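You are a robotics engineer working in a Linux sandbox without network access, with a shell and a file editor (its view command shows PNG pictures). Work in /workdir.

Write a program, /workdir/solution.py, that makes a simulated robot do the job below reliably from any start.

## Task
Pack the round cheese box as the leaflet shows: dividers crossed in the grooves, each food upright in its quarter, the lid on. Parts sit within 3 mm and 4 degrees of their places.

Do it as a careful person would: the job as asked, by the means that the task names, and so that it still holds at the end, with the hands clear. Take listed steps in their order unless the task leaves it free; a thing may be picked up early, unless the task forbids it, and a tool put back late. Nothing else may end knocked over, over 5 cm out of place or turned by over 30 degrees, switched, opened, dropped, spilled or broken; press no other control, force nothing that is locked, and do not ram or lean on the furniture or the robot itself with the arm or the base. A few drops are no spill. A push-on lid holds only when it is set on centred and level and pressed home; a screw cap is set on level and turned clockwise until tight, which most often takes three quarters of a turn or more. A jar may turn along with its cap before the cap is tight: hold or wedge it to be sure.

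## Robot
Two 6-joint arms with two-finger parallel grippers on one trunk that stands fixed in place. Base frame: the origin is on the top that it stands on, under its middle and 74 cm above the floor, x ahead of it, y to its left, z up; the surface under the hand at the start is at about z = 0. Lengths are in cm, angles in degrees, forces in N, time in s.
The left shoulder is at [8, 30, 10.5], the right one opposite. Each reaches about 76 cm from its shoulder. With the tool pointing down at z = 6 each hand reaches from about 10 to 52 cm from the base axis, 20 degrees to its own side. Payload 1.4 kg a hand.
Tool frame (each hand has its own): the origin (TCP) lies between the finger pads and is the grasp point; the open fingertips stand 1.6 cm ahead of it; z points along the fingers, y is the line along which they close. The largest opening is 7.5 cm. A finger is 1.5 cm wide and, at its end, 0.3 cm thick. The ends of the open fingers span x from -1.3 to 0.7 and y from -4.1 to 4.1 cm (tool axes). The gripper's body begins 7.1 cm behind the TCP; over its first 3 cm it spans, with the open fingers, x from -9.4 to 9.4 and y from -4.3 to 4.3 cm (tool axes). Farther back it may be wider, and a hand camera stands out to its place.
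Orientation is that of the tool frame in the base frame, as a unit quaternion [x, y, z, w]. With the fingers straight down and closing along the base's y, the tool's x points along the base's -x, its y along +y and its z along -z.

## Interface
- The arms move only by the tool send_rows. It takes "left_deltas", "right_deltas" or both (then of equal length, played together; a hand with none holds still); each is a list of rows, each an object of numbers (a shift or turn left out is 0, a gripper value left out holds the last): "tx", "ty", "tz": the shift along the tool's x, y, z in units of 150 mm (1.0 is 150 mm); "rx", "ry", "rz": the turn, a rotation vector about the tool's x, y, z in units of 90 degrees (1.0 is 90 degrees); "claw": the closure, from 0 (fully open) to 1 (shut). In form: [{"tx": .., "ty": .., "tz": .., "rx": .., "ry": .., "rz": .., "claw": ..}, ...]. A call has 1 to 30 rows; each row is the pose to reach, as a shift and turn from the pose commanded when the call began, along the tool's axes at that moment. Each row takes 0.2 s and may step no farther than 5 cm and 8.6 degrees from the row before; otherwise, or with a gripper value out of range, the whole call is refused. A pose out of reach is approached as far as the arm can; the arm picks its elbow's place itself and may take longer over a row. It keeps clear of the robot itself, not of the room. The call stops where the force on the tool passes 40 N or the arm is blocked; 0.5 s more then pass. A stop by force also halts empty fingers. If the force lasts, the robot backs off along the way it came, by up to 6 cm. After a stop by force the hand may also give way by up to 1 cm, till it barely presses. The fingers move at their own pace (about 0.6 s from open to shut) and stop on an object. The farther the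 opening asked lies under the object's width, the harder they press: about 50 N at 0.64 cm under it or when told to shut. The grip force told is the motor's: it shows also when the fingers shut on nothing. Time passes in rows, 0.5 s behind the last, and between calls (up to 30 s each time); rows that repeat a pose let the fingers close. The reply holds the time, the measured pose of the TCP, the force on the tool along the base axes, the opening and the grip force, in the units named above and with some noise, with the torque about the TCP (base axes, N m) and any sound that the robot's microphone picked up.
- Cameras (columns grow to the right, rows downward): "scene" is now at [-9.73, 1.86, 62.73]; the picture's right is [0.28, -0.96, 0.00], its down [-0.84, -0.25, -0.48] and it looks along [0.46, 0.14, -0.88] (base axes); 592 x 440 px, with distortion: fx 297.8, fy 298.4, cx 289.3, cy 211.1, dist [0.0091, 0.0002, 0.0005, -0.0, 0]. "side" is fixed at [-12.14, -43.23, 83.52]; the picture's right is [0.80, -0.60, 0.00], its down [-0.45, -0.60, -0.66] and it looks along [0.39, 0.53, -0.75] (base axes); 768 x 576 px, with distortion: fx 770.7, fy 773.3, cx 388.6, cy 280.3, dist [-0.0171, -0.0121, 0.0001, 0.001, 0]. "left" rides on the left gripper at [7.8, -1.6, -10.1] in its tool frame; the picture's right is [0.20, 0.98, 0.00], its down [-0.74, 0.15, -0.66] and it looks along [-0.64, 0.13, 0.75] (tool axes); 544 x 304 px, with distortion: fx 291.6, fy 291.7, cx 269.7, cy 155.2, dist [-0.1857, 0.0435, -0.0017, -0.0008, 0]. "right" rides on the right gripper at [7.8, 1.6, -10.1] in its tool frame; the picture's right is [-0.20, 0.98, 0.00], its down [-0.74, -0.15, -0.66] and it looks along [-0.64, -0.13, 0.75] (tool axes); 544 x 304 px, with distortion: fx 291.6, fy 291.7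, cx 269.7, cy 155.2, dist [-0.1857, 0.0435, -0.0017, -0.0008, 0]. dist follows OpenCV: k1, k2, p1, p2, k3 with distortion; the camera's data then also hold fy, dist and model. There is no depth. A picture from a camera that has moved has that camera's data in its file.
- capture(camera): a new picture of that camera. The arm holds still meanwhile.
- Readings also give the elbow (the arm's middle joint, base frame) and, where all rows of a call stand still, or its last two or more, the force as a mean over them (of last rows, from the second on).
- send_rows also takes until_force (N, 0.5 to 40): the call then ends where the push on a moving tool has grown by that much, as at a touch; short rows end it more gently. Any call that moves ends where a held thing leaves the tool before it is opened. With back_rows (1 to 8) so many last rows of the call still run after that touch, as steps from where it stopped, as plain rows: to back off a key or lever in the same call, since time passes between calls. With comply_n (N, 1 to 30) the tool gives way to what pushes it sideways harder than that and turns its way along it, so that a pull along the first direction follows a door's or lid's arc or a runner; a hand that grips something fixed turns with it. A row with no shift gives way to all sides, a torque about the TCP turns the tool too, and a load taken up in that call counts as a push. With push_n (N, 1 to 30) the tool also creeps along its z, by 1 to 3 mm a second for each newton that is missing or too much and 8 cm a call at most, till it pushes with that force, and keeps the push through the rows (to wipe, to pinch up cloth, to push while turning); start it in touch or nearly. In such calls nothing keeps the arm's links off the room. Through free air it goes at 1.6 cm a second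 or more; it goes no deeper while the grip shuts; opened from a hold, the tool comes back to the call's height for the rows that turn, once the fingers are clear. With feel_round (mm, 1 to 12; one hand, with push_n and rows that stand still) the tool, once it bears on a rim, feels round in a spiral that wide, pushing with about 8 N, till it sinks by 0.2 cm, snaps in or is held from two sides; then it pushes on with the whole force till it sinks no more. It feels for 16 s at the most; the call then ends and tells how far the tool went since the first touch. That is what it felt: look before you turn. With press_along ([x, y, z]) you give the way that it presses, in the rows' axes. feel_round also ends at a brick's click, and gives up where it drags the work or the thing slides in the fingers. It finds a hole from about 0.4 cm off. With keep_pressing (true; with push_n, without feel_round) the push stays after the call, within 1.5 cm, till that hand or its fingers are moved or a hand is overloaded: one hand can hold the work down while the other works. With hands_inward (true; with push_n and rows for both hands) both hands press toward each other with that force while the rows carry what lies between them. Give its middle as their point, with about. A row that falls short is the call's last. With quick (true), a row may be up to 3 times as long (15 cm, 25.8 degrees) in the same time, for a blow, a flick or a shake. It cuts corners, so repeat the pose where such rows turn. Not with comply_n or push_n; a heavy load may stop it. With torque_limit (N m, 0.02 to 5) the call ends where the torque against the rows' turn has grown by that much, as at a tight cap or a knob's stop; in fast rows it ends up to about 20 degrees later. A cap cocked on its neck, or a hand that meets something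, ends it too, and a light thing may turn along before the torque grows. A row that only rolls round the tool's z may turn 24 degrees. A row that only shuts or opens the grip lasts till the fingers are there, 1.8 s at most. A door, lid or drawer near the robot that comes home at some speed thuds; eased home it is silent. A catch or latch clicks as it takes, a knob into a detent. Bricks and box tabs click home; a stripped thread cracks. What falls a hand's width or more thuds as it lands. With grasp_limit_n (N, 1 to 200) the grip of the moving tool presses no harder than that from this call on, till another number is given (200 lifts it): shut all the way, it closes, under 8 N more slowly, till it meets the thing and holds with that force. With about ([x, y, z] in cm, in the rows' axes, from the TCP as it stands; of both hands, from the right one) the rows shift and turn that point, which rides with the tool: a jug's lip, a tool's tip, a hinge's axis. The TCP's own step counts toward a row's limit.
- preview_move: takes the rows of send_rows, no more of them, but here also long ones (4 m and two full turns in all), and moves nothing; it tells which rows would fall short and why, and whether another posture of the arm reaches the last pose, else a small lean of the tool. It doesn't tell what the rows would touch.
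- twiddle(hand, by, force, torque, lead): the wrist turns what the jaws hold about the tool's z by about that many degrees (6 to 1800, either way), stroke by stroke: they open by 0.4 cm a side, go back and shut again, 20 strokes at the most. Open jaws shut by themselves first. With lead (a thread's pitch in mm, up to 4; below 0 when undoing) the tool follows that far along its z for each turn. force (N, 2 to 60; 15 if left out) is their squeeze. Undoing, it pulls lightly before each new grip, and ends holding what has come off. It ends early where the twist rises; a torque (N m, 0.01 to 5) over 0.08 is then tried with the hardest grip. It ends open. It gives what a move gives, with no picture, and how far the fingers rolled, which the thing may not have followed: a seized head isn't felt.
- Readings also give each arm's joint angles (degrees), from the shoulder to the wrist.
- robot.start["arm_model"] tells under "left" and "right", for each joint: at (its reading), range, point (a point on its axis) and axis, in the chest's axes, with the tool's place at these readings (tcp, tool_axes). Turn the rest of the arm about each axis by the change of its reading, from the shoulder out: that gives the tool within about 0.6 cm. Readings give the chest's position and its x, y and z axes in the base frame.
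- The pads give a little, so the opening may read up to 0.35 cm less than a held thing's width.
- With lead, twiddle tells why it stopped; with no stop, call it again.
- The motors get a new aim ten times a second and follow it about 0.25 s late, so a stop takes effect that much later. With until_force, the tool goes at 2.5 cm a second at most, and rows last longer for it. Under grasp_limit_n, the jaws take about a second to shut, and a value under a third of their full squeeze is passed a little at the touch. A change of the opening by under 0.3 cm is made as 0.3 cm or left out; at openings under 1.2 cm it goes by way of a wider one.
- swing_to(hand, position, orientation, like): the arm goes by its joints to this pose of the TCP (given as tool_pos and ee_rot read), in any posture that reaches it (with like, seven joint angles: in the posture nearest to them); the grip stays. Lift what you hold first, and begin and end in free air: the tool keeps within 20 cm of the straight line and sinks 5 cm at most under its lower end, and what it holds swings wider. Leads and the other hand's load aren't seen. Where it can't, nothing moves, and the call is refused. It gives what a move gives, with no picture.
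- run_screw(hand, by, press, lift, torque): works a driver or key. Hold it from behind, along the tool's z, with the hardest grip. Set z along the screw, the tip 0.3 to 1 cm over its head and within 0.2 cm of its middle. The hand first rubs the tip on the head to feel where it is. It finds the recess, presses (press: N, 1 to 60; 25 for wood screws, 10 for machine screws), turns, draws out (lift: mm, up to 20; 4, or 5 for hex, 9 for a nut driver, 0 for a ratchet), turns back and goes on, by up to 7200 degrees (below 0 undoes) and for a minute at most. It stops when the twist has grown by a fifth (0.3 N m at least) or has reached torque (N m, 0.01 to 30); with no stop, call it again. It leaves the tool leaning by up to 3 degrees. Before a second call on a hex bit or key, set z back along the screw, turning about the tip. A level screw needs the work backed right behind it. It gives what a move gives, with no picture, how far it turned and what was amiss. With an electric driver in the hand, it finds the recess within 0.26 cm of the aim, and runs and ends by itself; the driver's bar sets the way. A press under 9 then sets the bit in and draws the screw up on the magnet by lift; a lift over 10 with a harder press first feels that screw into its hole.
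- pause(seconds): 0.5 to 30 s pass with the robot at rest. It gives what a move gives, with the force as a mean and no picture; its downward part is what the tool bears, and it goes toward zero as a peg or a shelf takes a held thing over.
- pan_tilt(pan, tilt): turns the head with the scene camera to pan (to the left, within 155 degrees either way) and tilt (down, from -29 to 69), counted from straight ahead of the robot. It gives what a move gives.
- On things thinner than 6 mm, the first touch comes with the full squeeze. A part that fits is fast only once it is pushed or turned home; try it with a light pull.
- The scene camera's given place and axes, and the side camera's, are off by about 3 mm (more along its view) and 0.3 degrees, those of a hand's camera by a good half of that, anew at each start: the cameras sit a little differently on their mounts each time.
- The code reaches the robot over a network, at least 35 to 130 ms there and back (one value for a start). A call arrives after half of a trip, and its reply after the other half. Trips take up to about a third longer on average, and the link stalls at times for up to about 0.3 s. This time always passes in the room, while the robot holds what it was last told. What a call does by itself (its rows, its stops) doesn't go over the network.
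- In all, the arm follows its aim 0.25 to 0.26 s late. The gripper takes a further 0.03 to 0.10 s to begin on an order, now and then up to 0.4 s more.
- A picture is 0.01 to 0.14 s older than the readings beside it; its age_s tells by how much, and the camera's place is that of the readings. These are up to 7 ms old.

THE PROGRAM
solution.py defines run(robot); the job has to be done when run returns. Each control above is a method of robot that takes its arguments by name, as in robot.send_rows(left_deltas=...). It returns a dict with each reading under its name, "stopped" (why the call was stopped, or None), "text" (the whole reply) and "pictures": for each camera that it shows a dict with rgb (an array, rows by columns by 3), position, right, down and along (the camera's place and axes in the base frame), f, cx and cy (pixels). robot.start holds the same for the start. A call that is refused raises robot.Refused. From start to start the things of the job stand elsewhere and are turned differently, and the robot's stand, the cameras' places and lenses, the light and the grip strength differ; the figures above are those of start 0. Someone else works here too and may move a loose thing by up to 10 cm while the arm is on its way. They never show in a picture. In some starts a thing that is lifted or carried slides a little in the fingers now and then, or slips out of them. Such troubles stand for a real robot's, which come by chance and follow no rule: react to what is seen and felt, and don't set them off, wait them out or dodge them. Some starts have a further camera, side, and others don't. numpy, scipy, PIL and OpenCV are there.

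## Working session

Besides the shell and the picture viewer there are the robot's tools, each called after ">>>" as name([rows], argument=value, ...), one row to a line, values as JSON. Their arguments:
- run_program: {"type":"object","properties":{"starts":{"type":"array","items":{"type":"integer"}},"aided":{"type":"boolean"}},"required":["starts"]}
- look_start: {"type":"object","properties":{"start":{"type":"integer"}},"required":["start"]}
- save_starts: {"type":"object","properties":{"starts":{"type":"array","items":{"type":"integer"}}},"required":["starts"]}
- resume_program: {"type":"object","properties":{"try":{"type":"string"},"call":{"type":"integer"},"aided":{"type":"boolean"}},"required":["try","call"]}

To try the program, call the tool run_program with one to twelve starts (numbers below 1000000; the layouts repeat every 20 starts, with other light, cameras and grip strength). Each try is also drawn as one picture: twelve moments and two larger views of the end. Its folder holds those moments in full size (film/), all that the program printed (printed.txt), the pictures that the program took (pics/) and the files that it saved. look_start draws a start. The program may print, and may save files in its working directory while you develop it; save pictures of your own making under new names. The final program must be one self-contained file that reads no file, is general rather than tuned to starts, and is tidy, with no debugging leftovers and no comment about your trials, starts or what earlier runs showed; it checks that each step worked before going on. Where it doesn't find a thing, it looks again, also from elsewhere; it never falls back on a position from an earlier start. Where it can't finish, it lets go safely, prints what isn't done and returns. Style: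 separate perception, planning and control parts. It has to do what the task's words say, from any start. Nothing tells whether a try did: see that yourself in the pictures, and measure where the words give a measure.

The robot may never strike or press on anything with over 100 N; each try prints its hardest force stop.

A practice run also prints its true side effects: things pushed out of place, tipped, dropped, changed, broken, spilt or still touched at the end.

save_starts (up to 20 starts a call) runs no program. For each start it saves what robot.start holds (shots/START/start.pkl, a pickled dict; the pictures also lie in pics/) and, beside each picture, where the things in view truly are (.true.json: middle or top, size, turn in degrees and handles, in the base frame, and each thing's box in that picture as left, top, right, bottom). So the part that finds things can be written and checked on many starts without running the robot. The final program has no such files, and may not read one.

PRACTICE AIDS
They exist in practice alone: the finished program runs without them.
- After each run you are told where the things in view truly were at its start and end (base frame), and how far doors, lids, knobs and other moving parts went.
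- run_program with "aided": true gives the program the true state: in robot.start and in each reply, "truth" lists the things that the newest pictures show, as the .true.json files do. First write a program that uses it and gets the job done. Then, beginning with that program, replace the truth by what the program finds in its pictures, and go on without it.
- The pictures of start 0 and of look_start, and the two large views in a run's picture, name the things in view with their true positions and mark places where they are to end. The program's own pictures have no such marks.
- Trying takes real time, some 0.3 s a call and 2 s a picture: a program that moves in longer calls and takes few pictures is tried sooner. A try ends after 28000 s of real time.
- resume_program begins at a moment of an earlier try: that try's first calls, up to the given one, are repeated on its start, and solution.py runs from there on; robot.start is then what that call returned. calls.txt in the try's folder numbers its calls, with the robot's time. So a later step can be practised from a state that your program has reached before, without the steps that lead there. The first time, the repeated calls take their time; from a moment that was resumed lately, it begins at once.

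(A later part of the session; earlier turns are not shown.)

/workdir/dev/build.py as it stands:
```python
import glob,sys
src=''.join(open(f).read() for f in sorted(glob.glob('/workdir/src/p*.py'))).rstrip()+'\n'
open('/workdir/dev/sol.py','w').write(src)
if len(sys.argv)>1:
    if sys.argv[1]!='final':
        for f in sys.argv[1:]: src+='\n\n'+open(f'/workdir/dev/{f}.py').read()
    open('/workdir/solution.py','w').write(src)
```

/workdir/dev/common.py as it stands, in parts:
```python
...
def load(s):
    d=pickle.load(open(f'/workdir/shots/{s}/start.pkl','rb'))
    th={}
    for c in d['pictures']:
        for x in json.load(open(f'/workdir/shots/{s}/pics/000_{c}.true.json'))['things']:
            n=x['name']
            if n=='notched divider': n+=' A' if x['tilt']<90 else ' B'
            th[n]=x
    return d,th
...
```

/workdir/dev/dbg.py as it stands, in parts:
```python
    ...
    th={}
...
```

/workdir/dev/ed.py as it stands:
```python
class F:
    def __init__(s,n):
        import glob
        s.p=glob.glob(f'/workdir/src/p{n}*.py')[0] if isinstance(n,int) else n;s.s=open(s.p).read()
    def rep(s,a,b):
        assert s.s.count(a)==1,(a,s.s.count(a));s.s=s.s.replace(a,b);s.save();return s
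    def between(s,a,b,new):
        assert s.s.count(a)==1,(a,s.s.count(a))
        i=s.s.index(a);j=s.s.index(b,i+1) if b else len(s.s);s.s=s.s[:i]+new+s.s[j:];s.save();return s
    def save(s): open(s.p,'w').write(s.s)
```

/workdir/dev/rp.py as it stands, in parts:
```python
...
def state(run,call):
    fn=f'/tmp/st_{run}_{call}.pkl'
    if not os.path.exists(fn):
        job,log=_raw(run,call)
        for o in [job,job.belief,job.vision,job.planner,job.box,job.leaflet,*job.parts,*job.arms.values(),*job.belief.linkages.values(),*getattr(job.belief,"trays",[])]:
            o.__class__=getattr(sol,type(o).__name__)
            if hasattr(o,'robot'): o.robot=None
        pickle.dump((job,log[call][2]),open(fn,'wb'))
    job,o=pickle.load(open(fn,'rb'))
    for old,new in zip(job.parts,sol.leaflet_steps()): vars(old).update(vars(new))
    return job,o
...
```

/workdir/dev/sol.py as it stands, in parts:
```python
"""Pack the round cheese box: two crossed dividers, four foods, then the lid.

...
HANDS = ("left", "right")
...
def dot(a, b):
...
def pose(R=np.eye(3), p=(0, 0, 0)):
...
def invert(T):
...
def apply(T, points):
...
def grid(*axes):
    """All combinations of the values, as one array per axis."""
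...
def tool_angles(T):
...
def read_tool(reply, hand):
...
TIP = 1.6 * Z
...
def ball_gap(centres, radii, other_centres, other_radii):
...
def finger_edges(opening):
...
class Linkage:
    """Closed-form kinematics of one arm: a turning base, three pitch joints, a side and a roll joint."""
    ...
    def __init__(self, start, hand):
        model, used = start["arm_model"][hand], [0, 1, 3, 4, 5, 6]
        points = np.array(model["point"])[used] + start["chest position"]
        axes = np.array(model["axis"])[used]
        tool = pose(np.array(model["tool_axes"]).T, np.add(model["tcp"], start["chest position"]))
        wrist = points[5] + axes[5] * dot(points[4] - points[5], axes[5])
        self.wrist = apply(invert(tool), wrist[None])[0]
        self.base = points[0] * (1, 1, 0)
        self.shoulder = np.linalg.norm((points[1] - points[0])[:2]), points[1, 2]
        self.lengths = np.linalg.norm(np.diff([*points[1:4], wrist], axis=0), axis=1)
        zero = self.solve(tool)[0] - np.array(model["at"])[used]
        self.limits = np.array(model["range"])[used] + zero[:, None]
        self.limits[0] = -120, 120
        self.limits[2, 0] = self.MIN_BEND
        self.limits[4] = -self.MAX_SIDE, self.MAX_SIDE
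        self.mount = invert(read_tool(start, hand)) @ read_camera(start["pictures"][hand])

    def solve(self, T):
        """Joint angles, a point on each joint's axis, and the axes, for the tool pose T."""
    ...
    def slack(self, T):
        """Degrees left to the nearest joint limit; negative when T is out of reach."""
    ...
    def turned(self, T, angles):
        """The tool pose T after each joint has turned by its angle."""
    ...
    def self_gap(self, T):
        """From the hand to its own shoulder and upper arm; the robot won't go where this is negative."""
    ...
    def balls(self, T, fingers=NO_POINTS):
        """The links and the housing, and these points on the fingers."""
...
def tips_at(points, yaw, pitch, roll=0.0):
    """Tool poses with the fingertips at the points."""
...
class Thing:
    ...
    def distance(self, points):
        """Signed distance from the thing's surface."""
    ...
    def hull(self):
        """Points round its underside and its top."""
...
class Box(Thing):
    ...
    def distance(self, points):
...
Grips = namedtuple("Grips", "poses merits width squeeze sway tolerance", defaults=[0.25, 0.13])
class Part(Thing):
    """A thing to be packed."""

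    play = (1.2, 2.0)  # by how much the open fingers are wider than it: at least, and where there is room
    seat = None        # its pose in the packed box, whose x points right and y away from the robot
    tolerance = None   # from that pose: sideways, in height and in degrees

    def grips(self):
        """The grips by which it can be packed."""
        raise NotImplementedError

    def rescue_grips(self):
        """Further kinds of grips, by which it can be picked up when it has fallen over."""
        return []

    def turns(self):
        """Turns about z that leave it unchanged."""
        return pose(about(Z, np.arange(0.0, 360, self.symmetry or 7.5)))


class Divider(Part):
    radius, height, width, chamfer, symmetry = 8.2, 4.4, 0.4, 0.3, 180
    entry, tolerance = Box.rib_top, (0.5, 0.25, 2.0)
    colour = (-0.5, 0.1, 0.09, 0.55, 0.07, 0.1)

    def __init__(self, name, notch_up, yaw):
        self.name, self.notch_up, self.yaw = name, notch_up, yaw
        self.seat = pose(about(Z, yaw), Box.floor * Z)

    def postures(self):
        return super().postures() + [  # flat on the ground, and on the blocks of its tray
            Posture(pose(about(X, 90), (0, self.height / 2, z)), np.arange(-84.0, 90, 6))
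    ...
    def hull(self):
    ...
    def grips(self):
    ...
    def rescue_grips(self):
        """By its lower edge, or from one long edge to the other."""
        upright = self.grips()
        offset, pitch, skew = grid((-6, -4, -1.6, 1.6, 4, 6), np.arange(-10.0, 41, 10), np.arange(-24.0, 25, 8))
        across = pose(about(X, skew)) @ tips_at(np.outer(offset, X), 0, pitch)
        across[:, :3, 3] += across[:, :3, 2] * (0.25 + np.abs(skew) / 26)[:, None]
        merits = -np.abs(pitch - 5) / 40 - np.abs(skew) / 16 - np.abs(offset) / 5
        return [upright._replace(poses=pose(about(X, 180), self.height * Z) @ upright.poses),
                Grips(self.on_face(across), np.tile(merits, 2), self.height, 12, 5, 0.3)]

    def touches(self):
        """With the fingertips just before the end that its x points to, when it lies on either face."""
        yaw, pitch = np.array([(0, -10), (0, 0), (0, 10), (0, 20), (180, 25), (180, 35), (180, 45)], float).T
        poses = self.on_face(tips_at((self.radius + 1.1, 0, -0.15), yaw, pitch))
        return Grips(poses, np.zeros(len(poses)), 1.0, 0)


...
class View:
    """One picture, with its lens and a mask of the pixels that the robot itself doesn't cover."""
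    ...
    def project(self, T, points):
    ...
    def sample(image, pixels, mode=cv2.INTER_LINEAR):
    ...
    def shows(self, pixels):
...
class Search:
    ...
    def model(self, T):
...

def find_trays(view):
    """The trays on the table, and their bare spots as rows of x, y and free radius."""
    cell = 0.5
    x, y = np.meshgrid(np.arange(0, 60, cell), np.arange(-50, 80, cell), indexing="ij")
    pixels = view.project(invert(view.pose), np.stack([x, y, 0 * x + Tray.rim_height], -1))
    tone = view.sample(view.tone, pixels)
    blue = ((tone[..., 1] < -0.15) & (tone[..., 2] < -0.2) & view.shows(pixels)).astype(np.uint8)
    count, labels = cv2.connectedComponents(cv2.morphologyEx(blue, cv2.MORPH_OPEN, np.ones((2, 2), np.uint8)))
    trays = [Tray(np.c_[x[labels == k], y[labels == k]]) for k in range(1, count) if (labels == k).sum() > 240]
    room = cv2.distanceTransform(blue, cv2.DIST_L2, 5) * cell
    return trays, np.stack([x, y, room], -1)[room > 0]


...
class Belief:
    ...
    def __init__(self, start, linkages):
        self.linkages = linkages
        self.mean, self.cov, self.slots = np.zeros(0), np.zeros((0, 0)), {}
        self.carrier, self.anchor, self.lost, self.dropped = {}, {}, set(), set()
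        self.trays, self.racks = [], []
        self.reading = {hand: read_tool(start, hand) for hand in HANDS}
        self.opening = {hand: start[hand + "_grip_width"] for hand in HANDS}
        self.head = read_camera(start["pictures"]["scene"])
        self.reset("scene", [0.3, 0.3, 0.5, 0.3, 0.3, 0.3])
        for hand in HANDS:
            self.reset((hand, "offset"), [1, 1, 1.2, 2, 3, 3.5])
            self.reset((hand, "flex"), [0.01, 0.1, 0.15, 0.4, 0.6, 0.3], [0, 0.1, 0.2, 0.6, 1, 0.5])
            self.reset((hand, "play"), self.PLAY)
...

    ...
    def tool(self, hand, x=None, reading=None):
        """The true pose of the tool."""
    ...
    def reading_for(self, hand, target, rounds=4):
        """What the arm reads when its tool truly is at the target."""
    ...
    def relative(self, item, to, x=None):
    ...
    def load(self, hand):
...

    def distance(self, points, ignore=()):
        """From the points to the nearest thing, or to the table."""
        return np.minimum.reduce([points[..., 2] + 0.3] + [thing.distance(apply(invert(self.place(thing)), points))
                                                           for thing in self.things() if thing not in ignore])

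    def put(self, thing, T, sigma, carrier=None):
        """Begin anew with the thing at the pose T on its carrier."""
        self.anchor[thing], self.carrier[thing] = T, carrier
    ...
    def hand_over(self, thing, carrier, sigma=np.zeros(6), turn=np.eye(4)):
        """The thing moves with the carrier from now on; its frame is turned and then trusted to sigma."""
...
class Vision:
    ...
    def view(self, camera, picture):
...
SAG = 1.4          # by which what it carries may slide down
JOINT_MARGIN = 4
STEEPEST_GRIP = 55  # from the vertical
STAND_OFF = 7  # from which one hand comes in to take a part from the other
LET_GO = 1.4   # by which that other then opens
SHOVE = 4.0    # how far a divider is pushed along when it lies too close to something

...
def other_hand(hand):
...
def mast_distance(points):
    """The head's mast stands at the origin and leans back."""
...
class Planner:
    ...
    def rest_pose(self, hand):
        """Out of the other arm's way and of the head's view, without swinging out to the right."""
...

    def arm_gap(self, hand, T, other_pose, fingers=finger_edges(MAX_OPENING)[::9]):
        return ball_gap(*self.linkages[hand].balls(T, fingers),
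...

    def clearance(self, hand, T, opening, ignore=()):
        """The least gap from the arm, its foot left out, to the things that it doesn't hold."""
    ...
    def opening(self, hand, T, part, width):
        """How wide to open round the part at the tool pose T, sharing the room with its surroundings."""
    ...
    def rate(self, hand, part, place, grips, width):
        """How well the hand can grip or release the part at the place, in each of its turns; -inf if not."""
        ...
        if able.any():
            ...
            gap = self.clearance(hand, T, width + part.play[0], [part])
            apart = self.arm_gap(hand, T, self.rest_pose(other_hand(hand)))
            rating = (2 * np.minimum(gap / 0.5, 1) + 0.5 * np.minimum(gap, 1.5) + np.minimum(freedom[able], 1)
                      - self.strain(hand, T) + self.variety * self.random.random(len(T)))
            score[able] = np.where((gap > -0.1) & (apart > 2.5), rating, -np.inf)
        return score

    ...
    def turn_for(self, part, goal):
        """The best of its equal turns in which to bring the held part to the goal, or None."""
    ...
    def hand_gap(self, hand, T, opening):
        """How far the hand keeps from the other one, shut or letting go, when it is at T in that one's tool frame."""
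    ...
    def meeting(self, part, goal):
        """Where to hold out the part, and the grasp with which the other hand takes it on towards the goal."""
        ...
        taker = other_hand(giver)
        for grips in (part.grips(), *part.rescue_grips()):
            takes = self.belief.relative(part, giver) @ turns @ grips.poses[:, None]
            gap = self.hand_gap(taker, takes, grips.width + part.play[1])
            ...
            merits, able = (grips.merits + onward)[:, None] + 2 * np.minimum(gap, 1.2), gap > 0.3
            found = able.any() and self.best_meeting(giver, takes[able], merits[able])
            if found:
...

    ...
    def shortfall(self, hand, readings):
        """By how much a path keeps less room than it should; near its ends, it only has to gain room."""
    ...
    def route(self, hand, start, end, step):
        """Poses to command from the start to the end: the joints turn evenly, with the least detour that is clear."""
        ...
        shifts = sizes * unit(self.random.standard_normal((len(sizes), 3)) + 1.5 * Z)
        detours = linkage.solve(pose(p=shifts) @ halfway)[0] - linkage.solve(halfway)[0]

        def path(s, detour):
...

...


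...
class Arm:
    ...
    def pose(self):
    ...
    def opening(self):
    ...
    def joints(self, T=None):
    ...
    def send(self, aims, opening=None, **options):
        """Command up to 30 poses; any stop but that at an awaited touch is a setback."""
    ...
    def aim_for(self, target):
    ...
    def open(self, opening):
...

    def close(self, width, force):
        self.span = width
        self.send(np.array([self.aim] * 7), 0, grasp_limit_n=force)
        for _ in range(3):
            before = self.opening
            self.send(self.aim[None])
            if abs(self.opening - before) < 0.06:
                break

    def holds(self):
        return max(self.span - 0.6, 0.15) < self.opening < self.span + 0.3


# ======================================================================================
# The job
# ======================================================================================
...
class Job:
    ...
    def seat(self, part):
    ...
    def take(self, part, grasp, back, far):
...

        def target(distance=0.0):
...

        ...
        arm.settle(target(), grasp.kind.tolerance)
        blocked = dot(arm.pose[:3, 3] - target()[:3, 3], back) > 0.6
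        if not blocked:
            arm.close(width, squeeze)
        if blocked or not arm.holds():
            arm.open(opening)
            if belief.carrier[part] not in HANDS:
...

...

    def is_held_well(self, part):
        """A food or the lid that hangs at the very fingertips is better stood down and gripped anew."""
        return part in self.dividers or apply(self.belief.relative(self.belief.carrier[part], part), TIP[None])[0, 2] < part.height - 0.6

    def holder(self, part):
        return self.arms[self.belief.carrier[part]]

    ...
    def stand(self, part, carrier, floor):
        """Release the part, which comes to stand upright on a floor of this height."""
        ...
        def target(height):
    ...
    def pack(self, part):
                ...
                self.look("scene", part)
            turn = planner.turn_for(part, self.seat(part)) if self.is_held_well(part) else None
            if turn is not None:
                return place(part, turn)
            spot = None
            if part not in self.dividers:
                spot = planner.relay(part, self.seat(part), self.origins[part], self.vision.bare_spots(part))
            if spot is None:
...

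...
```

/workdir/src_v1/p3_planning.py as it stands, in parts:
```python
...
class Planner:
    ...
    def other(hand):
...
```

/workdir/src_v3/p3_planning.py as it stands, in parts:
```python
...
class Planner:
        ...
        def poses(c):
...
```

```bash
cd /workdir/dev; python build.py; cat > wall.py <<'E'
import glob,pickle,sol,numpy as np,json,os
from sol import *
seen={}
for fn in sorted(glob.glob('/workdir/runs/0[12]*/log.pkl'),reverse=True):
    s=int(fn.split('start')[1].split('/')[0])%20
    if s in seen: continue
    try: log=pickle.load(open(fn,'rb'))
    except Exception: continue
    pic=next((l[2]['pictures']['scene'] for l in log[1:] if l[0]=='capture' and 'scene' in l[2]['pictures']),None)
    if pic is None: continue
    v=View('scene',pic);y=np.arange(0,-110,-0.5);out=[]
    for x in (20,30,40,50):
        px=v.project(invert(v.pose),np.c_[0*y+x,y,0*y]);t=v.sample(v.tone,px)
        wood=(np.abs(t[:,1:])<(0.07,0.12)).all(1)&v.shows(px)
        out.append((y[wood].min() if wood.any() else 0,y[v.shows(px)].min()))
    tr=[t for t in log[0][2].get('truth',[]) if 'box' in str(t.get('name',''))and 'lid' not in t['name'] and 'leaflet' not in t['name']]
    seen[s]=1;print(s,out,[np.round(t.get('middle',0)) for t in tr][:1])
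E
python wall.py | sed 's/np.float64//g' | sort -n
```

```text
0 [((-58.5), (-59.5)), ((-58.5), (-63.0)), ((-53.5), (-66.5)), ((-58.5), (-70.0))] [np.int64(0)]
1 [((-57.0), (-57.0)), ((-59.5), (-59.5)), ((-61.5), (-61.5)), ((-63.0), (-63.5))] [np.int64(0)]
2 [((-58.5), (-59.5)), ((-58.5), (-62.0)), ((-52.5), (-64.5)), ((-58.5), (-66.5))] [np.int64(0)]
3 [((-55.5), (-55.5)), ((-58.5), (-58.5)), ((-61.5), (-61.5)), ((-61.5), (-64.5))] [np.int64(0)]
4 [((-48.5), (-48.5)), ((-48.5), (-48.5)), ((-48.5), (-48.5)), ((-48.5), (-48.5))] [np.int64(0)]
5 [((-51.0), (-51.0)), ((-52.0), (-52.0)), ((-52.0), (-53.5)), ((-54.5), (-54.5))] [np.int64(0)]
6 [((-54.0), (-54.0)), ((-57.5), (-57.5)), ((-61.5), (-61.5)), ((-63.0), (-65.0))] [np.int64(0)]
7 [((-43.5), (-52.0)), ((-43.5), (-53.0)), ((-43.5), (-54.0)), ((-43.5), (-55.0))] [np.int64(0)]
8 [((-63.5), (-72.5)), ((-63.5), (-75.5)), ((-63.5), (-78.5)), ((-61.0), (-81.5))] [np.int64(0)]
9 [((-64.0), (-66.0)), ((-64.0), (-72.0)), ((-64.0), (-78.5)), ((-63.5), (-84.5))] [np.int64(0)]
10 [((-55.0), (-55.0)), ((-58.0), (-58.0)), ((-61.0), (-61.0)), ((-62.0), (-64.0))] [np.int64(0)]
11 [((-59.0), (-59.5)), ((-59.0), (-61.0)), ((-54.5), (-62.5)), ((-59.0), (-64.0))] [np.int64(0)]
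12 [((-44.0), (-46.0)), ((-44.0), (-44.0)), ((-42.0), (-42.0)), ((-40.0), (-40.0))] [np.int64(0)]
13 [((-46.0), (-46.0)), ((-46.5), (-46.5)), ((-47.0), (-47.0)), ((-47.0), (-47.0))] [np.int64(0)]
14 [((-51.5), (-51.5)), ((-53.0), (-53.0)), ((-54.0), (-54.0)), ((-55.0), (-55.0))] [np.int64(0)]
15 [((-51.5), (-51.5)), ((-55.0), (-55.0)), ((-53.5), (-58.0)), ((-61.0), (-61.0))] [np.int64(0)]
16 [((-56.0), (-56.0)), ((-58.5), (-58.5)), ((-61.5), (-61.5)), ((-63.0), (-64.0))] [np.int64(0)]
17 [((-63.0), (-65.0)), ((-63.5), (-69.0)), ((-63.5), (-73.5)), ((-62.5), (-78.0))] [np.int64(0)]
```

```bash
cd /workdir/dev; ls ../shots | wc -l; cat > wall.py <<'E'
import glob,pickle,sol,numpy as np,json,os
from sol import *
import common
def edge(v):
    x,y=np.meshgrid(np.arange(20,56,2.),np.arange(-30,-80,-0.5),indexing='ij')
    px=v.project(invert(v.pose),np.stack([x,y,0*x],-1));t=v.sample(v.tone,px)
    wood=(np.abs(t[...,1:])<(0.07,0.12)).all(-1)&v.shows(px)
    ends=np.where(wood,y,-30).min(1)
    return np.sort(ends)[[0,2,5]], y[v.shows(px)].min(initial=0)
for s in sorted(int(os.path.basename(d)) for d in glob.glob('/workdir/shots/*'))[:44]:
    st=pickle.load(open(f'/workdir/shots/{s}/start.pkl','rb'))
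    tr=json.load(open(glob.glob(f'/workdir/shots/{s}/pics/*scene.true.json')[0]))
    tr=tr if isinstance(tr,list) else tr.get('things',tr)
    b=[t for t in tr if t['name']=='round cheese box']
    print(s,*[edge(View(c,st['pictures'][c])) for c in ('scene','right')],b and round(b[0]['middle'][1]-74.5,1))
E
python wall.py 2>&1 | sed 's/np.float64//g;s/array//g' | head -44
```

```text
20
Traceback (most recent call last):
  File "/workdir/dev/wall.py", line 15, in <module>
    print(s,*[edge(View(c,st['pictures'][c])) for c in ('scene','right')],b and round(b[0]['middle'][1]-74.5,1))
                                                                                      ~~~~^^^^^^^^^^
KeyError: 'middle'
```

```bash
cd /workdir/dev; python -c "
import json;t=json.load(open('/workdir/shots/0/pics/000_scene.true.json'));print(str(t)[:300])"; sed -i "s/b\[0\]\['middle'\]/[v for k,v in b[0].items() if 'middle' in k][0]/" wall.py; python wall.py 2>&1 | sed 's/np.float64//g;s/array//g' | head -44
```

```text
{'time_s': 0.0, 'things': [{'name': 'round cheese box', 'centre': [28.3, 14.6, 2.8], 'size': [17.4, 17.4, 5.6], 'yaw': -62.0, 'tilt': 0, 'foot_top_z': [0.0, 5.6], 'box': [246, 148, 322, 222]}, {'name': 'notched divider', 'centre': [35.5, -11.7, 2.6], 'size': [16.4, 0.4, 4.4], 'yaw': -90.0, 'tilt': 0
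Traceback (most recent call last):
  File "/workdir/dev/wall.py", line 15, in <module>
    print(s,*[edge(View(c,st['pictures'][c])) for c in ('scene','right')],b and round([v for k,v in b[0].items() if 'middle' in k][0][1]-74.5,1))
                                                                                      ~~~~~~~~~~~~~~~~~~~~~~~~~~~~~~~~~~~~~~~~~~~~^^^
IndexError: list index out of range
```

```bash
cd /workdir/dev; sed -i "s/if 'middle' in k/if 'centre' in k/" wall.py; python wall.py 2>&1 | sed 's/np.float64//g;s/array//g' | head -44
```

```text
0 (([-54.5, -53.5, -53. ]), (-58.5)) (([-59. , -59. , -58.5]), (-74.0)) -59.9
1 (([-63.5, -63.5, -63.5]), (-79.5)) (([-64.5, -64. , -63. ]), (-74.0)) -64.6
2 (([-59., -59., -58.]), (-63.0)) (([-59.5, -59. , -58.5]), (-73.5)) -58.9
3 (([-63.5, -63.5, -62. ]), (-73.5)) (([-63. , -63. , -62.5]), (-74.0)) -64.3
4 (([-59., -59., -59.]), (-75.5)) (([-62. , -62. , -61.5]), (-74.5)) -57.9
5 (([-61.5, -60.5, -58. ]), (-68.5)) (([-66. , -65.5, -63. ]), (-74.0)) -65.1
6 (([-64.5, -64. , -64. ]), (-79.5)) (([-64.5, -64. , -63. ]), (-74.0)) -64.9
7 (([-39.5, -39. , -38. ]), (-39.5)) (([-44.5, -44. , -43.5]), (-74.0)) -43.8
8 (([-64.5, -64.5, -64.5]), (-77.5)) (([-62. , -61.5, -61. ]), (-73.5)) -64.5
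9 (([-63.5, -63.5, -63. ]), (-79.5)) (([-62., -62., -62.]), (-74.0)) -62.8
10 (([-61. , -60.5, -59.5]), (-64.0)) (([-67. , -66.5, -63. ]), (-74.0)) -63.8
11 (([-58.5, -58.5, -56.5]), (-66.5)) (([-57.5, -57.5, -57. ]), (-74.0)) -57.4
12 (([-44., -44., -44.]), (-51.0)) (([-43. , -43. , -42.5]), (-74.0)) -45.0
13 (([-53.5, -53.5, -53.5]), (-53.5)) (([-53.5, -53.5, -53. ]), (-74.5)) -54.1
14 (([-58.5, -58.5, -58.5]), (-74.5)) (([-58.5, -58.5, -58.5]), (-74.0)) -59.6
15 (([-55. , -54. , -52.5]), (-55.0)) (([-65., -65., -63.]), (-74.0)) -62.8
16 (([-63.5, -63. , -63. ]), (-71.5)) (([-64., -64., -63.]), (-74.0)) -64.2
17 (([-57. , -55.5, -53.5]), (-64.0)) (([-64., -64., -63.]), (-74.0)) -63.7
18 (([-51.5, -51.5, -51.5]), (-51.5)) (([-54.5, -54. , -54. ]), (-74.0)) -53.6
19 (([-44., -44., -44.]), (-58.0)) (([-44.5, -44.5, -44.5]), (-74.0)) -45.0
```

```bash
cd /workdir/dev; cat > m5.py <<'E'
import sys,rp,sol,numpy as np,time
from sol import *
job,o=rp.state('021_start112',180)
B,P=job.belief,job.planner;B.table_end=-90
L=P.linkages['left'];a=job.arms['left']
print(np.round(L.limits.T,1));print(np.round(a.joints(),1),np.round(a.joints(a.aim),1),np.round(a.trim,1),o['left_joint angles'])
job,o=rp.state('021_start112',183)
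B,P=job.belief,job.planner;B.table_end=-90;a=job.arms['left'];L=P.linkages['left']
print(np.round(a.joints(),1),np.round(a.joints(a.aim),1),L.slack(a.aim),L.self_gap(a.aim))
part=job.dividers[1]
off,g=P.meeting(part,job.seat(part));end=a.aim_for(off);print(np.round(L.solve(end)[0]))
s=np.linspace(0,1,31);R=L.turned(a.aim,np.outer(s,L.solve(end)[0]-L.solve(a.aim)[0]));T=B.tool('left',reading=R)
print(np.round(P.clearance('left',T,.3),1),np.round(L.slack(R),1),np.round(L.self_gap(R),1),np.round(P.distance(apply(T@B.relative(part,'left'),part.hull()),[part]).min(-1),1),P.shortfall('left',R))
E
python m5.py; grep -A12 "#180 " ../runs/021_start112/dev.txt | tail -3 | cut -c1-150;  grep -A30 "#180 " ../runs/021_start112/dev.txt | grep -v "obs\|PIC" | tail -12 | cut -c1-150
```

```text
   > travel [39.20 -12.03 13.60]y20.9 p-28.5 r-83.8
    #183 t405 l 12 rows   rd [37.66 -12.09 14.57]y18.8 p-29.9 r-85.7 F [-0 2 0] w 0.32 36.6  
   PIC 71 left #184
   > take B right [-3.52 0.00 3.61]y0.0 p35.0 r0.0  7
    > travel [28.78 -16.35 19.07]y-55.8 p-14.9 r64.7
     #185 t410 r 23 rows  0.0 rd [27.72 -16.06 20.53]y-53.4 p-15.0 r68.2 F [0 -0 2] w 7.49 0.1  
    > slide [29.01 -14.58 18.59]y-53.4 p-17.1 r65.0
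     #187 t412 r 3 rows  0.6799999999999999 rd [28.07 -14.38 19.75]y-51.4 p-17.9 r67.9 F [1 -1 -1] w 3.33 0.1  
    > settle [30.13 -17.79 18.83]y-38.8 p-25.6 r67.4 0.25
     > slide [30.13 -17.79 18.83]y-38.8 p-25.6 r67.4 1.0
      #189 t415 r 7 rows   rd [29.23 -18.13 19.99]y-36.8 p-25.2 r70.9 F [2 -2 1] w 2.42 0.1  
      settled [0.01 -0.12 0.03] [-0.0 0.1 -0.1]
    > slide [34.14 -14.31 16.43]y-38.8 p-25.5 r67.3 0.8
     #190 t418 r 13 rows   rd [32.90 -14.41 17.45]y-36.4 p-25.7 r70.5 F [-1 0 1] w 2.42 0.0  
    > settle [34.14 -14.32 16.44]y-38.8 p-25.5 r67.3 0.13Traceback (most recent call last):
  File "/workdir/dev/m5.py", line 3, in <module>
    job,o=rp.state('021_start112',180)
          ~~~~~~~~^^^^^^^^^^^^^^^^^^^^
  File "/workdir/dev/rp.py", line 25, in state
    job,log=_raw(run,call)
            ~~~~^^^^^^^^^^
  File "/workdir/dev/rp.py", line 19, in _raw
    try: job.run()
         ~~~~~~~^^
  File "<string>", line 2257, in run
  File "<string>", line 2216, in work
  File "<string>", line 26, in _pk2
  File "<string>", line 2186, in pack
  File "<string>", line 2065, in pass_on
  File "<string>", line 1959, in take
  File "<string>", line 1712, in settle
  File "<string>", line 1699, in slide
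  File "<string>", line 20, in _fo2
  File "<string>", line 1681, in follow
  File "<string>", line 1651, in send
  File "/workdir/dev/rp.py", line 15, in g
    R.i+=1;assert log[R.i][0]==n,(R.i,n,log[R.i][0]);return log[R.i][2]
                  ^^^^^^^^^^^^^^
AssertionError: (178, 'send_rows', 'capture')
```

```bash
cd /workdir/dev; grep -B14 -m1 "no clear route" ../runs/021_start112/dev.txt | grep -v "obs\|PIC" | cut -c1-150; python - <<'E'
import pickle,numpy as np,sol
from sol import *
log=pickle.load(open('/workdir/runs/021_start112/log.pkl','rb'))
L=Linkage(log[0][2],'left');R=Linkage(log[0][2],'right');print(np.round(L.limits.T))
for i in range(191,199):
    r=log[i][2]
    if log[i][0]=='send_rows': 
        T=read_tool(r,'left');print(i,np.round(L.solve(T)[0]),np.round([L.slack(T),L.self_gap(T)],1),np.round(R.solve(read_tool(r,'right'))[0]),np.round(ball_gap(*L.balls(T,finger_edges(7.5)),*R.balls(read_tool(r,'right'),finger_edges(7.5))),1))
E
```

```text
     #190 t418 r 13 rows   rd [32.90 -14.41 17.45]y-36.4 p-25.7 r70.5 F [-1 0 1] w 2.42 0.0  
    > settle [34.14 -14.32 16.44]y-38.8 p-25.5 r67.3 0.13
     > slide [34.14 -14.32 16.44]y-38.8 p-25.5 r67.3 1.0
      #191 t419 r 2 rows   rd [33.06 -14.53 17.69]y-36.4 p-25.3 r70.7 F [0 0 -1] w 2.42 0.1  
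      settled [0.00 -0.00 0.05] [-0.1 0.1 -0.1]
    > close 0.4 40
     #192 t422 r 7 rows {'grasp_limit_n': 40} 1.0 rd [33.05 -14.53 17.63]y-36.3 p-24.5 r70.5 F [-1 -0 -1] w 0.32 37.3  
     #193 t422 r 1 rows   rd [33.05 -14.53 17.63]y-36.3 p-24.5 r70.5 F [-0 -1 -1] w 0.32 37.3  
   > back_off
    > open 1.72
     #194 t424 l 2 rows  0.7706666666666666 rd [37.79 -12.10 14.71]y19.0 p-30.6 r-85.9 F [-1 1 -0] w 1.71 0.1  
    > slide [36.80 -5.48 14.19]y21.1 p-29.1 r-82.7
     #195 t426 l 9 rows   rd [35.68 -5.32 15.50]y19.3 p-30.5 r-85.9 F [0 -2 -2] w 1.71 0.0  
  > travel [-6.36 68.03 15.00]y108.0 p20.0 r0.0
   SETBACK there is no clear route for the left hand
[[-120.  -88.   22.  -74.  -68. -142.]
 [ 120.  118.  161.  102.   68.   94.]]
191 [ -39.   31.  108.  -45.  -34. -118.] [24.6 23.1] [ -2. -18. 132.  11.  59.  85.] 3.7
192 [ -39.   31.  108.  -45.  -34. -118.] [23.9 23.1] [ -2. -18. 132.  12.  59.  84.] 3.7
193 [ -39.   31.  108.  -45.  -34. -118.] [23.9 23.1] [ -2. -18. 132.  12.  59.  84.] 3.7
194 [ -39.   31.  108.  -45.  -34. -118.] [23.9 23.2] [ -2. -18. 132.  12.  59.  84.] 3.8
195 [ -33.   21.  123.  -49.  -40. -118.] [24.5 20.2] [ -2. -18. 132.  12.  59.  84.] 6.3
196 [ -33.   21.  123.  -49.  -40. -118.] [24.5 20.2] [ -2.   3. 145. -23.  59.  85.] 5.8
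197 [ -33.   21.  123.  -49.  -40. -118.] [24.5 20.2] [ -2.   3. 145. -22.  59.  84.] 5.7
198 [ -33.   21.  123.  -49.  -40. -118.] [24.5 20.2] [ -2. -18. 134.  10.  59.  84.] 6.2
```

```bash
cd /workdir/dev; python - <<'E'
import pickle,numpy as np,sol
from sol import *
log=pickle.load(open('/workdir/runs/021_start112/log.pkl','rb'))
st=log[0][2]
for h in HANDS:
    L=Linkage(st,h);print(h,st['arm_model'][h]['at'],st['arm_model'][h]['range'],np.round(st['arm_model'][h]['axis'][6],2));print(np.round(L.limits.T))
    for i in (1,20,60,144,162,176,180,191):
        r=log[i][2]
        if log[i][0]=='send_rows': print(i,np.round(L.solve(read_tool(r,h))[0]),r[h+'_joint angles'])
E
```

```text
left [11.98, 24.68, 0.0, 75.79, 79.98, 90.02, 12.08] [[-148.0, 173.0], [-88.0, 118.0], [0.0, 0.0], [2.0, 175.0], [-88.0, 88.0], [2.0, 178.0], [-118.0, 118.0]] [ 0.01 -0.    1.  ]
[[-120.  -88.   22.  -74.  -68. -142.]
 [ 120.  118.  161.  102.   68.   94.]]
1 [-22. -15. 101.  84.   4. -21.] [21.6, -15.5, 0.0, 114.3, 70.5, 93.8, 21.5]
20 [-18. -33. 115.  88.  13. -58.] [17.5, -33.4, 0.0, 128.5, 74.1, 103.0, 57.9]
60 [108.  21.  60.  76.  -0.  -3.] [-108.1, 21.2, 0.0, 73.4, 62.1, 89.8, 2.5]
144 [ -33.   16.  117.  -38.  -39. -108.] [32.8, 16.5, 0.0, 130.6, -51.6, 51.2, 107.8]
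162 [108.  21.  59.  76.  -0.  -2.] [-108.3, 21.3, 0.0, 73.2, 62.6, 89.5, 2.4]
176 [ -36.   11.  127.  -54.  -34. -114.] [35.8, 10.7, 0.0, 140.4, -68.0, 55.7, 114.0]
180 [ -37.   -8.  129.   -6.  -39. -118.] [37.4, -7.9, 0.0, 142.6, -19.7, 50.8, 117.5]
191 [ -39.   31.  108.  -45.  -34. -118.] [39.3, 31.0, 0.0, 122.0, -58.6, 56.1, 117.5]
right [0.39, 25.79, 0.0, 73.8, 81.71, 89.78, 0.41] [[-148.0, 173.0], [-88.0, 118.0], [0.0, 0.0], [2.0, 175.0], [-88.0, 88.0], [2.0, 178.0], [-118.0, 118.0]] [-0.02  0.   -1.  ]
[[-120.  -88.   22.  -74.  -68. -118.]
 [ 120.  118.  161.  102.   68.  118.]]
1 [ 0. 26. 60. 95.  0.  0.] [0.4, 25.8, 0.0, 73.8, 81.7, 89.8, 0.4]
20 [ -2. -32.  83.  77.   4.   0.] [-1.5, -32.0, 0.0, 96.4, 63.0, 86.3, 0.5]
60 [ 42.   8.  64.  61.  -2. -13.] [42.1, 8.2, 0.0, 77.3, 46.9, 92.1, -12.9]
144 [ -1. -32.  82.  77.   3.   1.] [-1.2, -31.6, 0.0, 95.4, 63.6, 87.4, 0.9]
162 [ 33. -44. 137.   4.  23.  86.] [32.5, -44.5, 0.0, 150.9, -9.6, 67.1, 86.5]
176 [ 10. -57. 131.  35.  42.  85.] [10.4, -57.4, 0.0, 144.8, 21.4, 47.9, 85.1]
180 [ -1. -32.  82.  77.   2.   1.] [-0.8, -32.1, 0.0, 96.1, 63.1, 87.7, 1.2]
191 [ -2. -18. 132.  11.  59.  85.] [-2.3, -17.8, 0.0, 146.3, -2.6, 30.6, 84.7]
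```

```bash
cd /workdir/dev; cat > e_c.py <<'E'
from ed import F
F(1).between("        zero = self.solve(tool)[0]","        self.limits[0] = -120",'''        self.limits = np.array(model["range"])[used]
        self.limits[1:4] += (self.solve(tool)[0] - np.array(model["at"])[used])[1:4, None]
''')
# the wall
F(2).rep('''def find_trays(view):''','''def find_table_end(view):
    """The y at which the table ends on the right, where a wall may stand."""
    x, y = np.meshgrid(np.arange(20, 56, 2), np.arange(-43, -75, -0.5), indexing="ij")
    pixels = view.project(invert(view.pose), np.stack([x, y, 0 * x], -1))
    wood = (np.abs(view.sample(view.tone, pixels)[..., 1:]) < (0.07, 0.12)).all(-1) & view.shows(pixels)
    return np.percentile(np.where(wood, y, y.max()).min(1), 15)


def find_trays(view):''')
F(2).rep("        self.trays, self.racks = [], []\n",'''        self.trays, self.racks = [], []
        self.table_end = find_table_end(View("right", start["pictures"]["right"]))
''')
F(3).between("    def distance(self, points, ignore=()):","    def arm_gap(",'''    def distance(self, points, ignore=()):
        belief = self.belief
        return np.minimum.reduce([belief.distance(points, ignore), mast_distance(points),
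                                  points[..., 1] - belief.table_end - 2,
                                  *(fixture.distance(points) for fixture in belief.trays + belief.racks)])

''')
# closing volume
F(3).rep('''            apart = self.arm_gap(hand, T, self.rest_pose(other_hand(hand)))
''','''            shut = self.distance(apply(T, finger_edges(width)[:40]), [part]).min(-1)
            apart = self.arm_gap(hand, T, self.rest_pose(other_hand(hand)))
''').rep("np.where((gap > -0.1) & (apart > 2.5), rating","np.where((np.minimum(gap, shut) > -0.1) & (apart > 2.5), rating")
F(3).rep("apply(T, finger_edges(width)[:40])","apply(T, finger_edges(width + 0.1)[::3])")
# end grips and the order of the kinds in a meeting
F(1).between('''        """By its lower edge, or from one long edge to the other."""''','''        offset, pitch, skew = grid(''','''        """By an end, by its lower edge, or from one long edge to the other."""
        upright = self.grips()
        yaw, slant = grid((0, 180), np.arange(-40.0, 41, 10))
        ends = tips_at((self.radius - 2.2, 0, self.height / 2), yaw, yaw - 90 + slant)
''')
F(1).rep('''        return [upright._replace(poses=pose''','''        return [Grips(ends, 1 - np.abs(slant) / 60, self.width, 40),
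                upright._replace(poses=pose''')
F(1).rep("grid((-6, -4, -1.6, 1.6, 4, 6),","grid((-6.5, -4, -1.6, 1.6, 4, 6.5),").rep("np.zeros(len(poses)), 1.0, 0)","np.zeros(len(poses)), 0, 0)")
F(1).rep('''    seat = None        # its''','''    stands = True      # on its own, so that it can be put down and gripped anew
    seat = None        # its''').rep("    entry, tolerance = Box.rib_top, (0.5, 0.25, 2.0)\n","    entry, tolerance, stands = Box.rib_top, (0.5, 0.25, 2.0), False\n")
F(3).rep("SHOVE = 4.0 ","SHOVE = 3.3 ")
F(3).rep('''        for grips in (part.grips(), *part.rescue_grips()):
''','''        for grips in (part.grips(), *part.rescue_grips()):
''')
F(3).between('''        for grips in (part.grips(), *part.rescue_grips()):''','''            found = able.any()''','''        for rescuing, grips in enumerate([part.grips(), *part.rescue_grips()]):
            takes = self.belief.relative(part, giver) @ turns @ grips.poses[:, None]
            gap = self.hand_gap(taker, takes, grips.width + part.play[1])
            onward = self.rate(taker, part, goal, grips.poses, grips.width).max(1)
            if rescuing or part.stands:
                onward = np.maximum(onward, -2)
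            merits = (grips.merits + onward)[:, None] + 2 * np.minimum(gap, 1.2)
            able = (gap > 0.3) & np.isfinite(merits)
''')
F(5).between("    def is_held_well(self, part):","    def holder(",'''    def is_held_well(self, part):
        return apply(self.belief.relative(self.belief.carrier[part], part), TIP[None])[0, 2] < part.height - 0.6

''')
F(5).rep("turn = planner.turn_for(part, self.seat(part)) if self.is_held_well(part) else None\n            if turn is not None:","turn = planner.turn_for(part, self.seat(part))\n            if turn is not None and (self.is_held_well(part) or not part.stands):")
F(5).rep("            if part not in self.dividers:\n                spot =","            if part.stands:\n                spot =")
F(5).between("        blocked = dot(arm.pose","            arm.open(opening)",'''        blocked = dot(arm.pose[:3, 3] - target()[:3, 3], back) > 0.6
        if blocked or not arm.close(width, squeeze):
''')
F(4).between("    def close(self, width, force):","    def holds(self):",'''    def close(self, width, force):
        """Shut the fingers; tells whether they have come to rest on something of this width."""
        self.span = width
        try:
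            self.send(np.array([self.aim] * 7), 0, grasp_limit_n=force)
            for _ in range(3):
                before = self.opening
                self.send(self.aim[None])
                if abs(self.opening - before) < 0.06:
                    break
        except Setback:
            return False
        return self.holds()

''')
F(3).rep('''        detours = linkage.solve(pose(p=shifts) @ halfway)[0] - linkage.solve(halfway)[0]
''','''        angles = linkage.solve(halfway)[0]
        tucks = np.outer(np.linspace(0.3, 1.3, 6), np.r_[0, TUCKED - angles[1:5], 0])
        detours = np.vstack([linkage.solve(pose(p=shifts) @ halfway)[0] - angles, tucks])
''').rep("JOINT_MARGIN = 4\n","JOINT_MARGIN = 4\nTUCKED = np.array([-30, 85, 80, 0])  # the middle four joints of an arm that is drawn in and up\n")
E
python e_c.py; python build.py; cat > m5.py <<'E'
import sys,rp,sol,numpy as np,time,pickle
from sol import *
job,o=rp.state('021_start112',144)
log=pickle.load(open('/workdir/runs/021_start112/log.pkl','rb'))
B,P=job.belief,job.planner;B.table_end=find_table_end(View('right',log[0][2]['pictures']['right']));print(B.table_end)
for h in HANDS: B.linkages[h].limits=Linkage(log[0][2],h).limits
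part=job.dividers[1]
for n in range(4):
    giver=B.carrier[part]
    if P.turn_for(part,job.seat(part)) is not None: print('can place with',giver);break
    t=time.time();off,g=P.meeting(part,job.seat(part));T=off@B.relative(part,giver)@g.turn@g.grip
    print(giver,round(time.time()-t,1),np.round(g.score,1),np.round(g.grip[:3,3],1),np.round(tool_angles(g.grip)),np.round(off[:3,3]),np.round(P.linkages[giver].solve(off)[0]),np.round(P.linkages[g.hand].solve(T)[0]))
    P.route(giver,B.reading[giver],B.reading_for(giver,off),2.6);B.reading[giver]=B.reading_for(giver,off)
    S=T@pose(p=-7*Z);P.route(g.hand,B.reading[g.hand],B.reading_for(g.hand,S),2.6);B.reading[g.hand]=B.reading_for(g.hand,T)
    B.hand_over(part,g.hand,turn=g.turn);B.opening[g.hand]=.33;B.reading[giver]=B.reading_for(giver,off@pose(p=-7*Z))
    P.route(giver,B.reading[giver],B.reading_for(giver,P.rest_pose(giver)),2.6);B.reading[giver]=B.reading_for(giver,P.rest_pose(giver))
B.reading['left']=read_tool(log[195][2],'left');B.reading['right']=read_tool(log[195][2],'right');B.hand_over(part,'right');B.put(part,pose(p=(0,0,0)),[.1]*6,'right')
t=time.time();r=P.route('left',B.reading['left'],B.reading_for('left',P.rest_pose('left')),3.8);print(len(r),P.shortfall('left',r),time.time()-t)
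E
python m5.py
```

```text
Traceback (most recent call last):
  File "/workdir/dev/m5.py", line 3, in <module>
    job,o=rp.state('021_start112',144)
          ~~~~~~~~^^^^^^^^^^^^^^^^^^^^
  File "/workdir/dev/rp.py", line 29, in state
    pickle.dump((job,log[call][2]),open(fn,'wb'))
    ~~~~~~~~~~~^^^^^^^^^^^^^^^^^^^^^^^^^^^^^^^^^^
_pickle.PicklingError: Can't pickle <class 'Rack'>: attribute lookup Rack on builtins failed
```

```bash
cd /workdir/dev; sed -i 's/\*getattr(job.belief,"trays",\[\])\]/*getattr(job.belief,"trays",[]),*getattr(job.belief,"racks",[])]/' rp.py; rm -f /tmp/st_021*; python m5.py
```

```text
-43.0
left 1.7 1.1 [7.5 0.  1.7] [180. -70. 180.] [31. 11. 14.] [-45. -35. 135.  20.   1.  65.] [ 51.  -4. 132. -24.  18. -58.]
right 1.8 7.7 [3.5 0.  3.8] [ 0. 20.  0.] [35.  4. 21.] [ 36.   2. 127. -39.  22.  96.] [-12. -13. 132. -23. -20. -88.]
can place with left
62 0.7414275383421757 1.0826187133789062
```

```bash
cd /workdir/dev; cat t5.py | head -60; timeout 550 python t5.py 2>&1 | tail -24 | cut -c1-200
```

```text
from sol import *
import sol,common,time,sys
from dbg import *
np.set_printoptions(precision=1,suppress=True,linewidth=200)
for s in range(20):
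    st,th=common.load(s)
    B=Belief(st,{h:Linkage(st,h) for h in HANDS});P=Planner(B)
    box=Box();parts=leaflet_steps();leaf=Leaflet()
    for t in [box,leaf]+parts:
        x=th[TN[t.name]];T=pose(about(Z,x['yaw']),x['centre'][:2]+[x['foot_top_z'][0]])
        if t is leaf: T=T@pose(p=-9.3*Y)
        B.put(t,T,[.1]*6)
    line='';t0=time.time()
    for p in parts:
        goal=B.place(box)@p.seat;g=P.grasp(p,B.place(p),goal)
        if g is None: line+=' | %s NONE'%p.name[:4]
        else:
            pk=B.place(p)@g.turn@g.grip;B.put(p,B.tool(g.hand)@invert(g.grip),[.1]*6);B.hand_over(p,g.hand);B.opening[g.hand]=g.kind.width
            pl=goal@P.turn_for(p,goal)@g.grip;tip=apply(g.grip,Z[None]*1.6)[0];o=P.opening(g.hand,pl,p,g.kind.width)
            line+=' |%s d%.1f %d p%d c%.2f+%.1f f%.1f'%(g.hand[0].upper(),p.height-tip[2],tool_angles(pl)[0],round(tool_angles(pl)[1]),P.clearance(g.hand,pl,o,[p]),o-g.kind.width,P.freedom(g.hand,pl))
        B.put(p,goal,[.1]*6);B.hand_over(p,box)
    print(s,'|'.join(line.split('|')[3:7]))
print(time.time()-t0,[P.freedom(h,P.rest_pose(h)) for h in HANDS])
0 L d1.3 -16 p20 c0.21+0.5 f3.9 |L d1.3 -107 p25 c0.39+0.9 f1.9 |L d1.3 -16 p30 c0.18+0.6 f2.1 |R d1.3 73 p20 c0.39+0.9 f3.1 
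1 R d1.3 29 p30 c-0.05+0.5 f4.1 |L d1.3 52 p20 c0.33+0.8 f2.1 |R d1.3 89 p30 c0.05+0.5 f3.8 |R d1.3 52 p25 c0.44+1.1 f4.0 
2 L d1.3 -41 p25 c0.05+0.5 f3.8 |L d1.3 48 p20 c0.33+0.8 f2.6 |R d1.3 85 p30 c0.05+0.5 f2.8 |R d1.3 48 p20 c0.39+0.9 f2.9 
3 L d1.3 3 p35 c0.02+0.5 f3.1 |L d1.3 41 p20 c0.33+0.8 f2.5 |R d1.3 78 p30 c0.05+0.5 f3.8 |R d1.3 41 p20 c0.39+0.9 f3.2 
4 L d1.3 -51 p20 c0.21+0.5 f3.9 |L d1.3 38 p10 c0.35+0.8 f2.5 |R d1.3 75 p30 c0.07+0.5 f2.5 |R d1.3 38 p25 c0.44+1.1 f3.2 
5 L d1.3 -2 p35 c0.02+0.5 f3.4 |L d1.3 35 p20 c0.33+0.8 f2.6 |R d1.3 72 p30 c0.07+0.5 f3.7 |R d1.3 35 p20 c0.39+0.9 f3.1 
6 L d1.3 7 p35 c0.02+0.5 f2.9 |L d1.3 45 p20 c0.33+0.8 f2.3 |R d1.3 82 p30 c0.05+0.5 f4.0 |R d1.3 45 p20 c0.39+0.9 f3.3 
7 L d1.3 -55 p10 c0.21+0.6 f2.8 |L d1.3 33 p10 c0.35+0.8 f2.9 |L d1.3 -55 p20 c0.20+0.6 f2.4 |L d1.3 33 p20 c0.39+0.9 f2.3 
8 L d1.3 -88 p35 c0.02+0.5 f2.8 |L d1.3 53 p20 c0.33+0.8 f2.1 |R d1.3 91 p25 c0.03+0.5 f3.3 |R d1.3 53 p25 c0.44+1.1 f4.0 
9 L d1.3 -1 p35 c0.02+0.5 f3.3 |L d1.3 35 p20 c0.33+0.8 f2.7 |R d1.3 73 p30 c0.05+0.5 f3.3 |R d1.3 35 p20 c0.39+0.9 f3.0 
10 L d1.3 -75 p30 c0.00+0.5 f3.6 |L d1.3 -113 p25 c0.39+0.9 f1.9 |R d1.3 104 p25 c0.03+0.5 f3.0 |R d1.3 66 p20 c0.39+0.9 f3.3 
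11 L d1.3 -48 p20 c0.21+0.5 f3.9 |L d1.3 40 p10 c0.35+0.8 f2.5 |R d1.3 78 p35 c0.01+0.5 f3.1 |R d1.3 40 p25 c0.44+1.1 f3.3 
12 L d1.3 -40 p10 c0.21+0.6 f2.0 |L d1.3 49 p10 c0.35+0.8 f2.6 |L d1.3 -40 p20 c0.20+0.6 f0.5 |L d1.3 49 p20 c0.39+0.9 f1.4 
13 L d1.3 -39 p10 c0.21+0.6 f2.6 |L d1.3 50 p10 c0.35+0.8 f2.3 |R d1.3 88 p35 c0.01+0.5 f2.7 |R d1.3 50 p25 c0.44+1.1 f3.0 
14 L d1.3 -51 p20 c0.21+0.5 f3.9 |L d1.3 38 p10 c0.35+0.8 f2.5 |L d1.3 -51 p25 c0.21+0.6 f0.9 |R d1.3 38 p20 c0.39+0.9 f2.8 
15 L d1.3 -2 p30 c0.00+0.5 f3.8 |L d1.3 35 p20 c0.33+0.8 f2.7 |R d1.3 72 p30 c0.07+0.5 f3.1 |R d1.3 35 p20 c0.39+0.9 f2.9 
16 L d1.3 12 p30 c0.00+0.5 f3.2 |L d1.3 49 p20 c0.33+0.8 f2.2 |R d1.3 87 p30 c0.05+0.5 f3.8 |R d1.3 49 p20 c0.39+0.9 f3.3 
17 L d1.3 9 p35 c0.02+0.5 f2.9 |L d1.3 47 p20 c0.33+0.8 f2.4 |R d1.3 84 p30 c0.05+0.5 f3.7 |R d1.3 47 p20 c0.39+0.9 f3.3 
18 L d1.3 -55 p15 c0.24+0.6 f3.3 |L d1.3 33 p10 c0.35+0.8 f2.7 |L d1.3 -55 p20 c0.20+0.6 f1.2 |L d1.3 33 p20 c0.39+0.9 f2.4 
19 L d1.3 -50 p10 c0.21+0.6 f2.8 |L d1.3 39 p10 c0.35+0.8 f2.8 |L d1.3 -50 p20 c0.20+0.6 f2.3 |L d1.3 39 p20 c0.39+0.9 f1.9 
7.854189157485962 [np.float64(0.6667928141823628), np.float64(1.6754980754424966)]
```

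```bash
cd /workdir/dev; sed -i "s/print(s,'|'.join(line.split('|')\[3:7\]))/print(s,line.count('NONE'),'|'.join(line.split('|')[1:3]+line.split('|')[7:]))/" t5.py; timeout 550 python t5.py 2>&1 | cut -c1-130 | awk '{print $1,$2}' | tr '\n' ';'; python build.py harness x9
```

```text
0 0;1 0;2 0;3 0;4 0;5 0;6 0;7 0;8 0;9 0;10 0;11 0;12 0;13 0;14 0;15 0;16 0;17 0;18 0;19 0;7.18096399307251 [np.float64(0.6667928141823628),;
```

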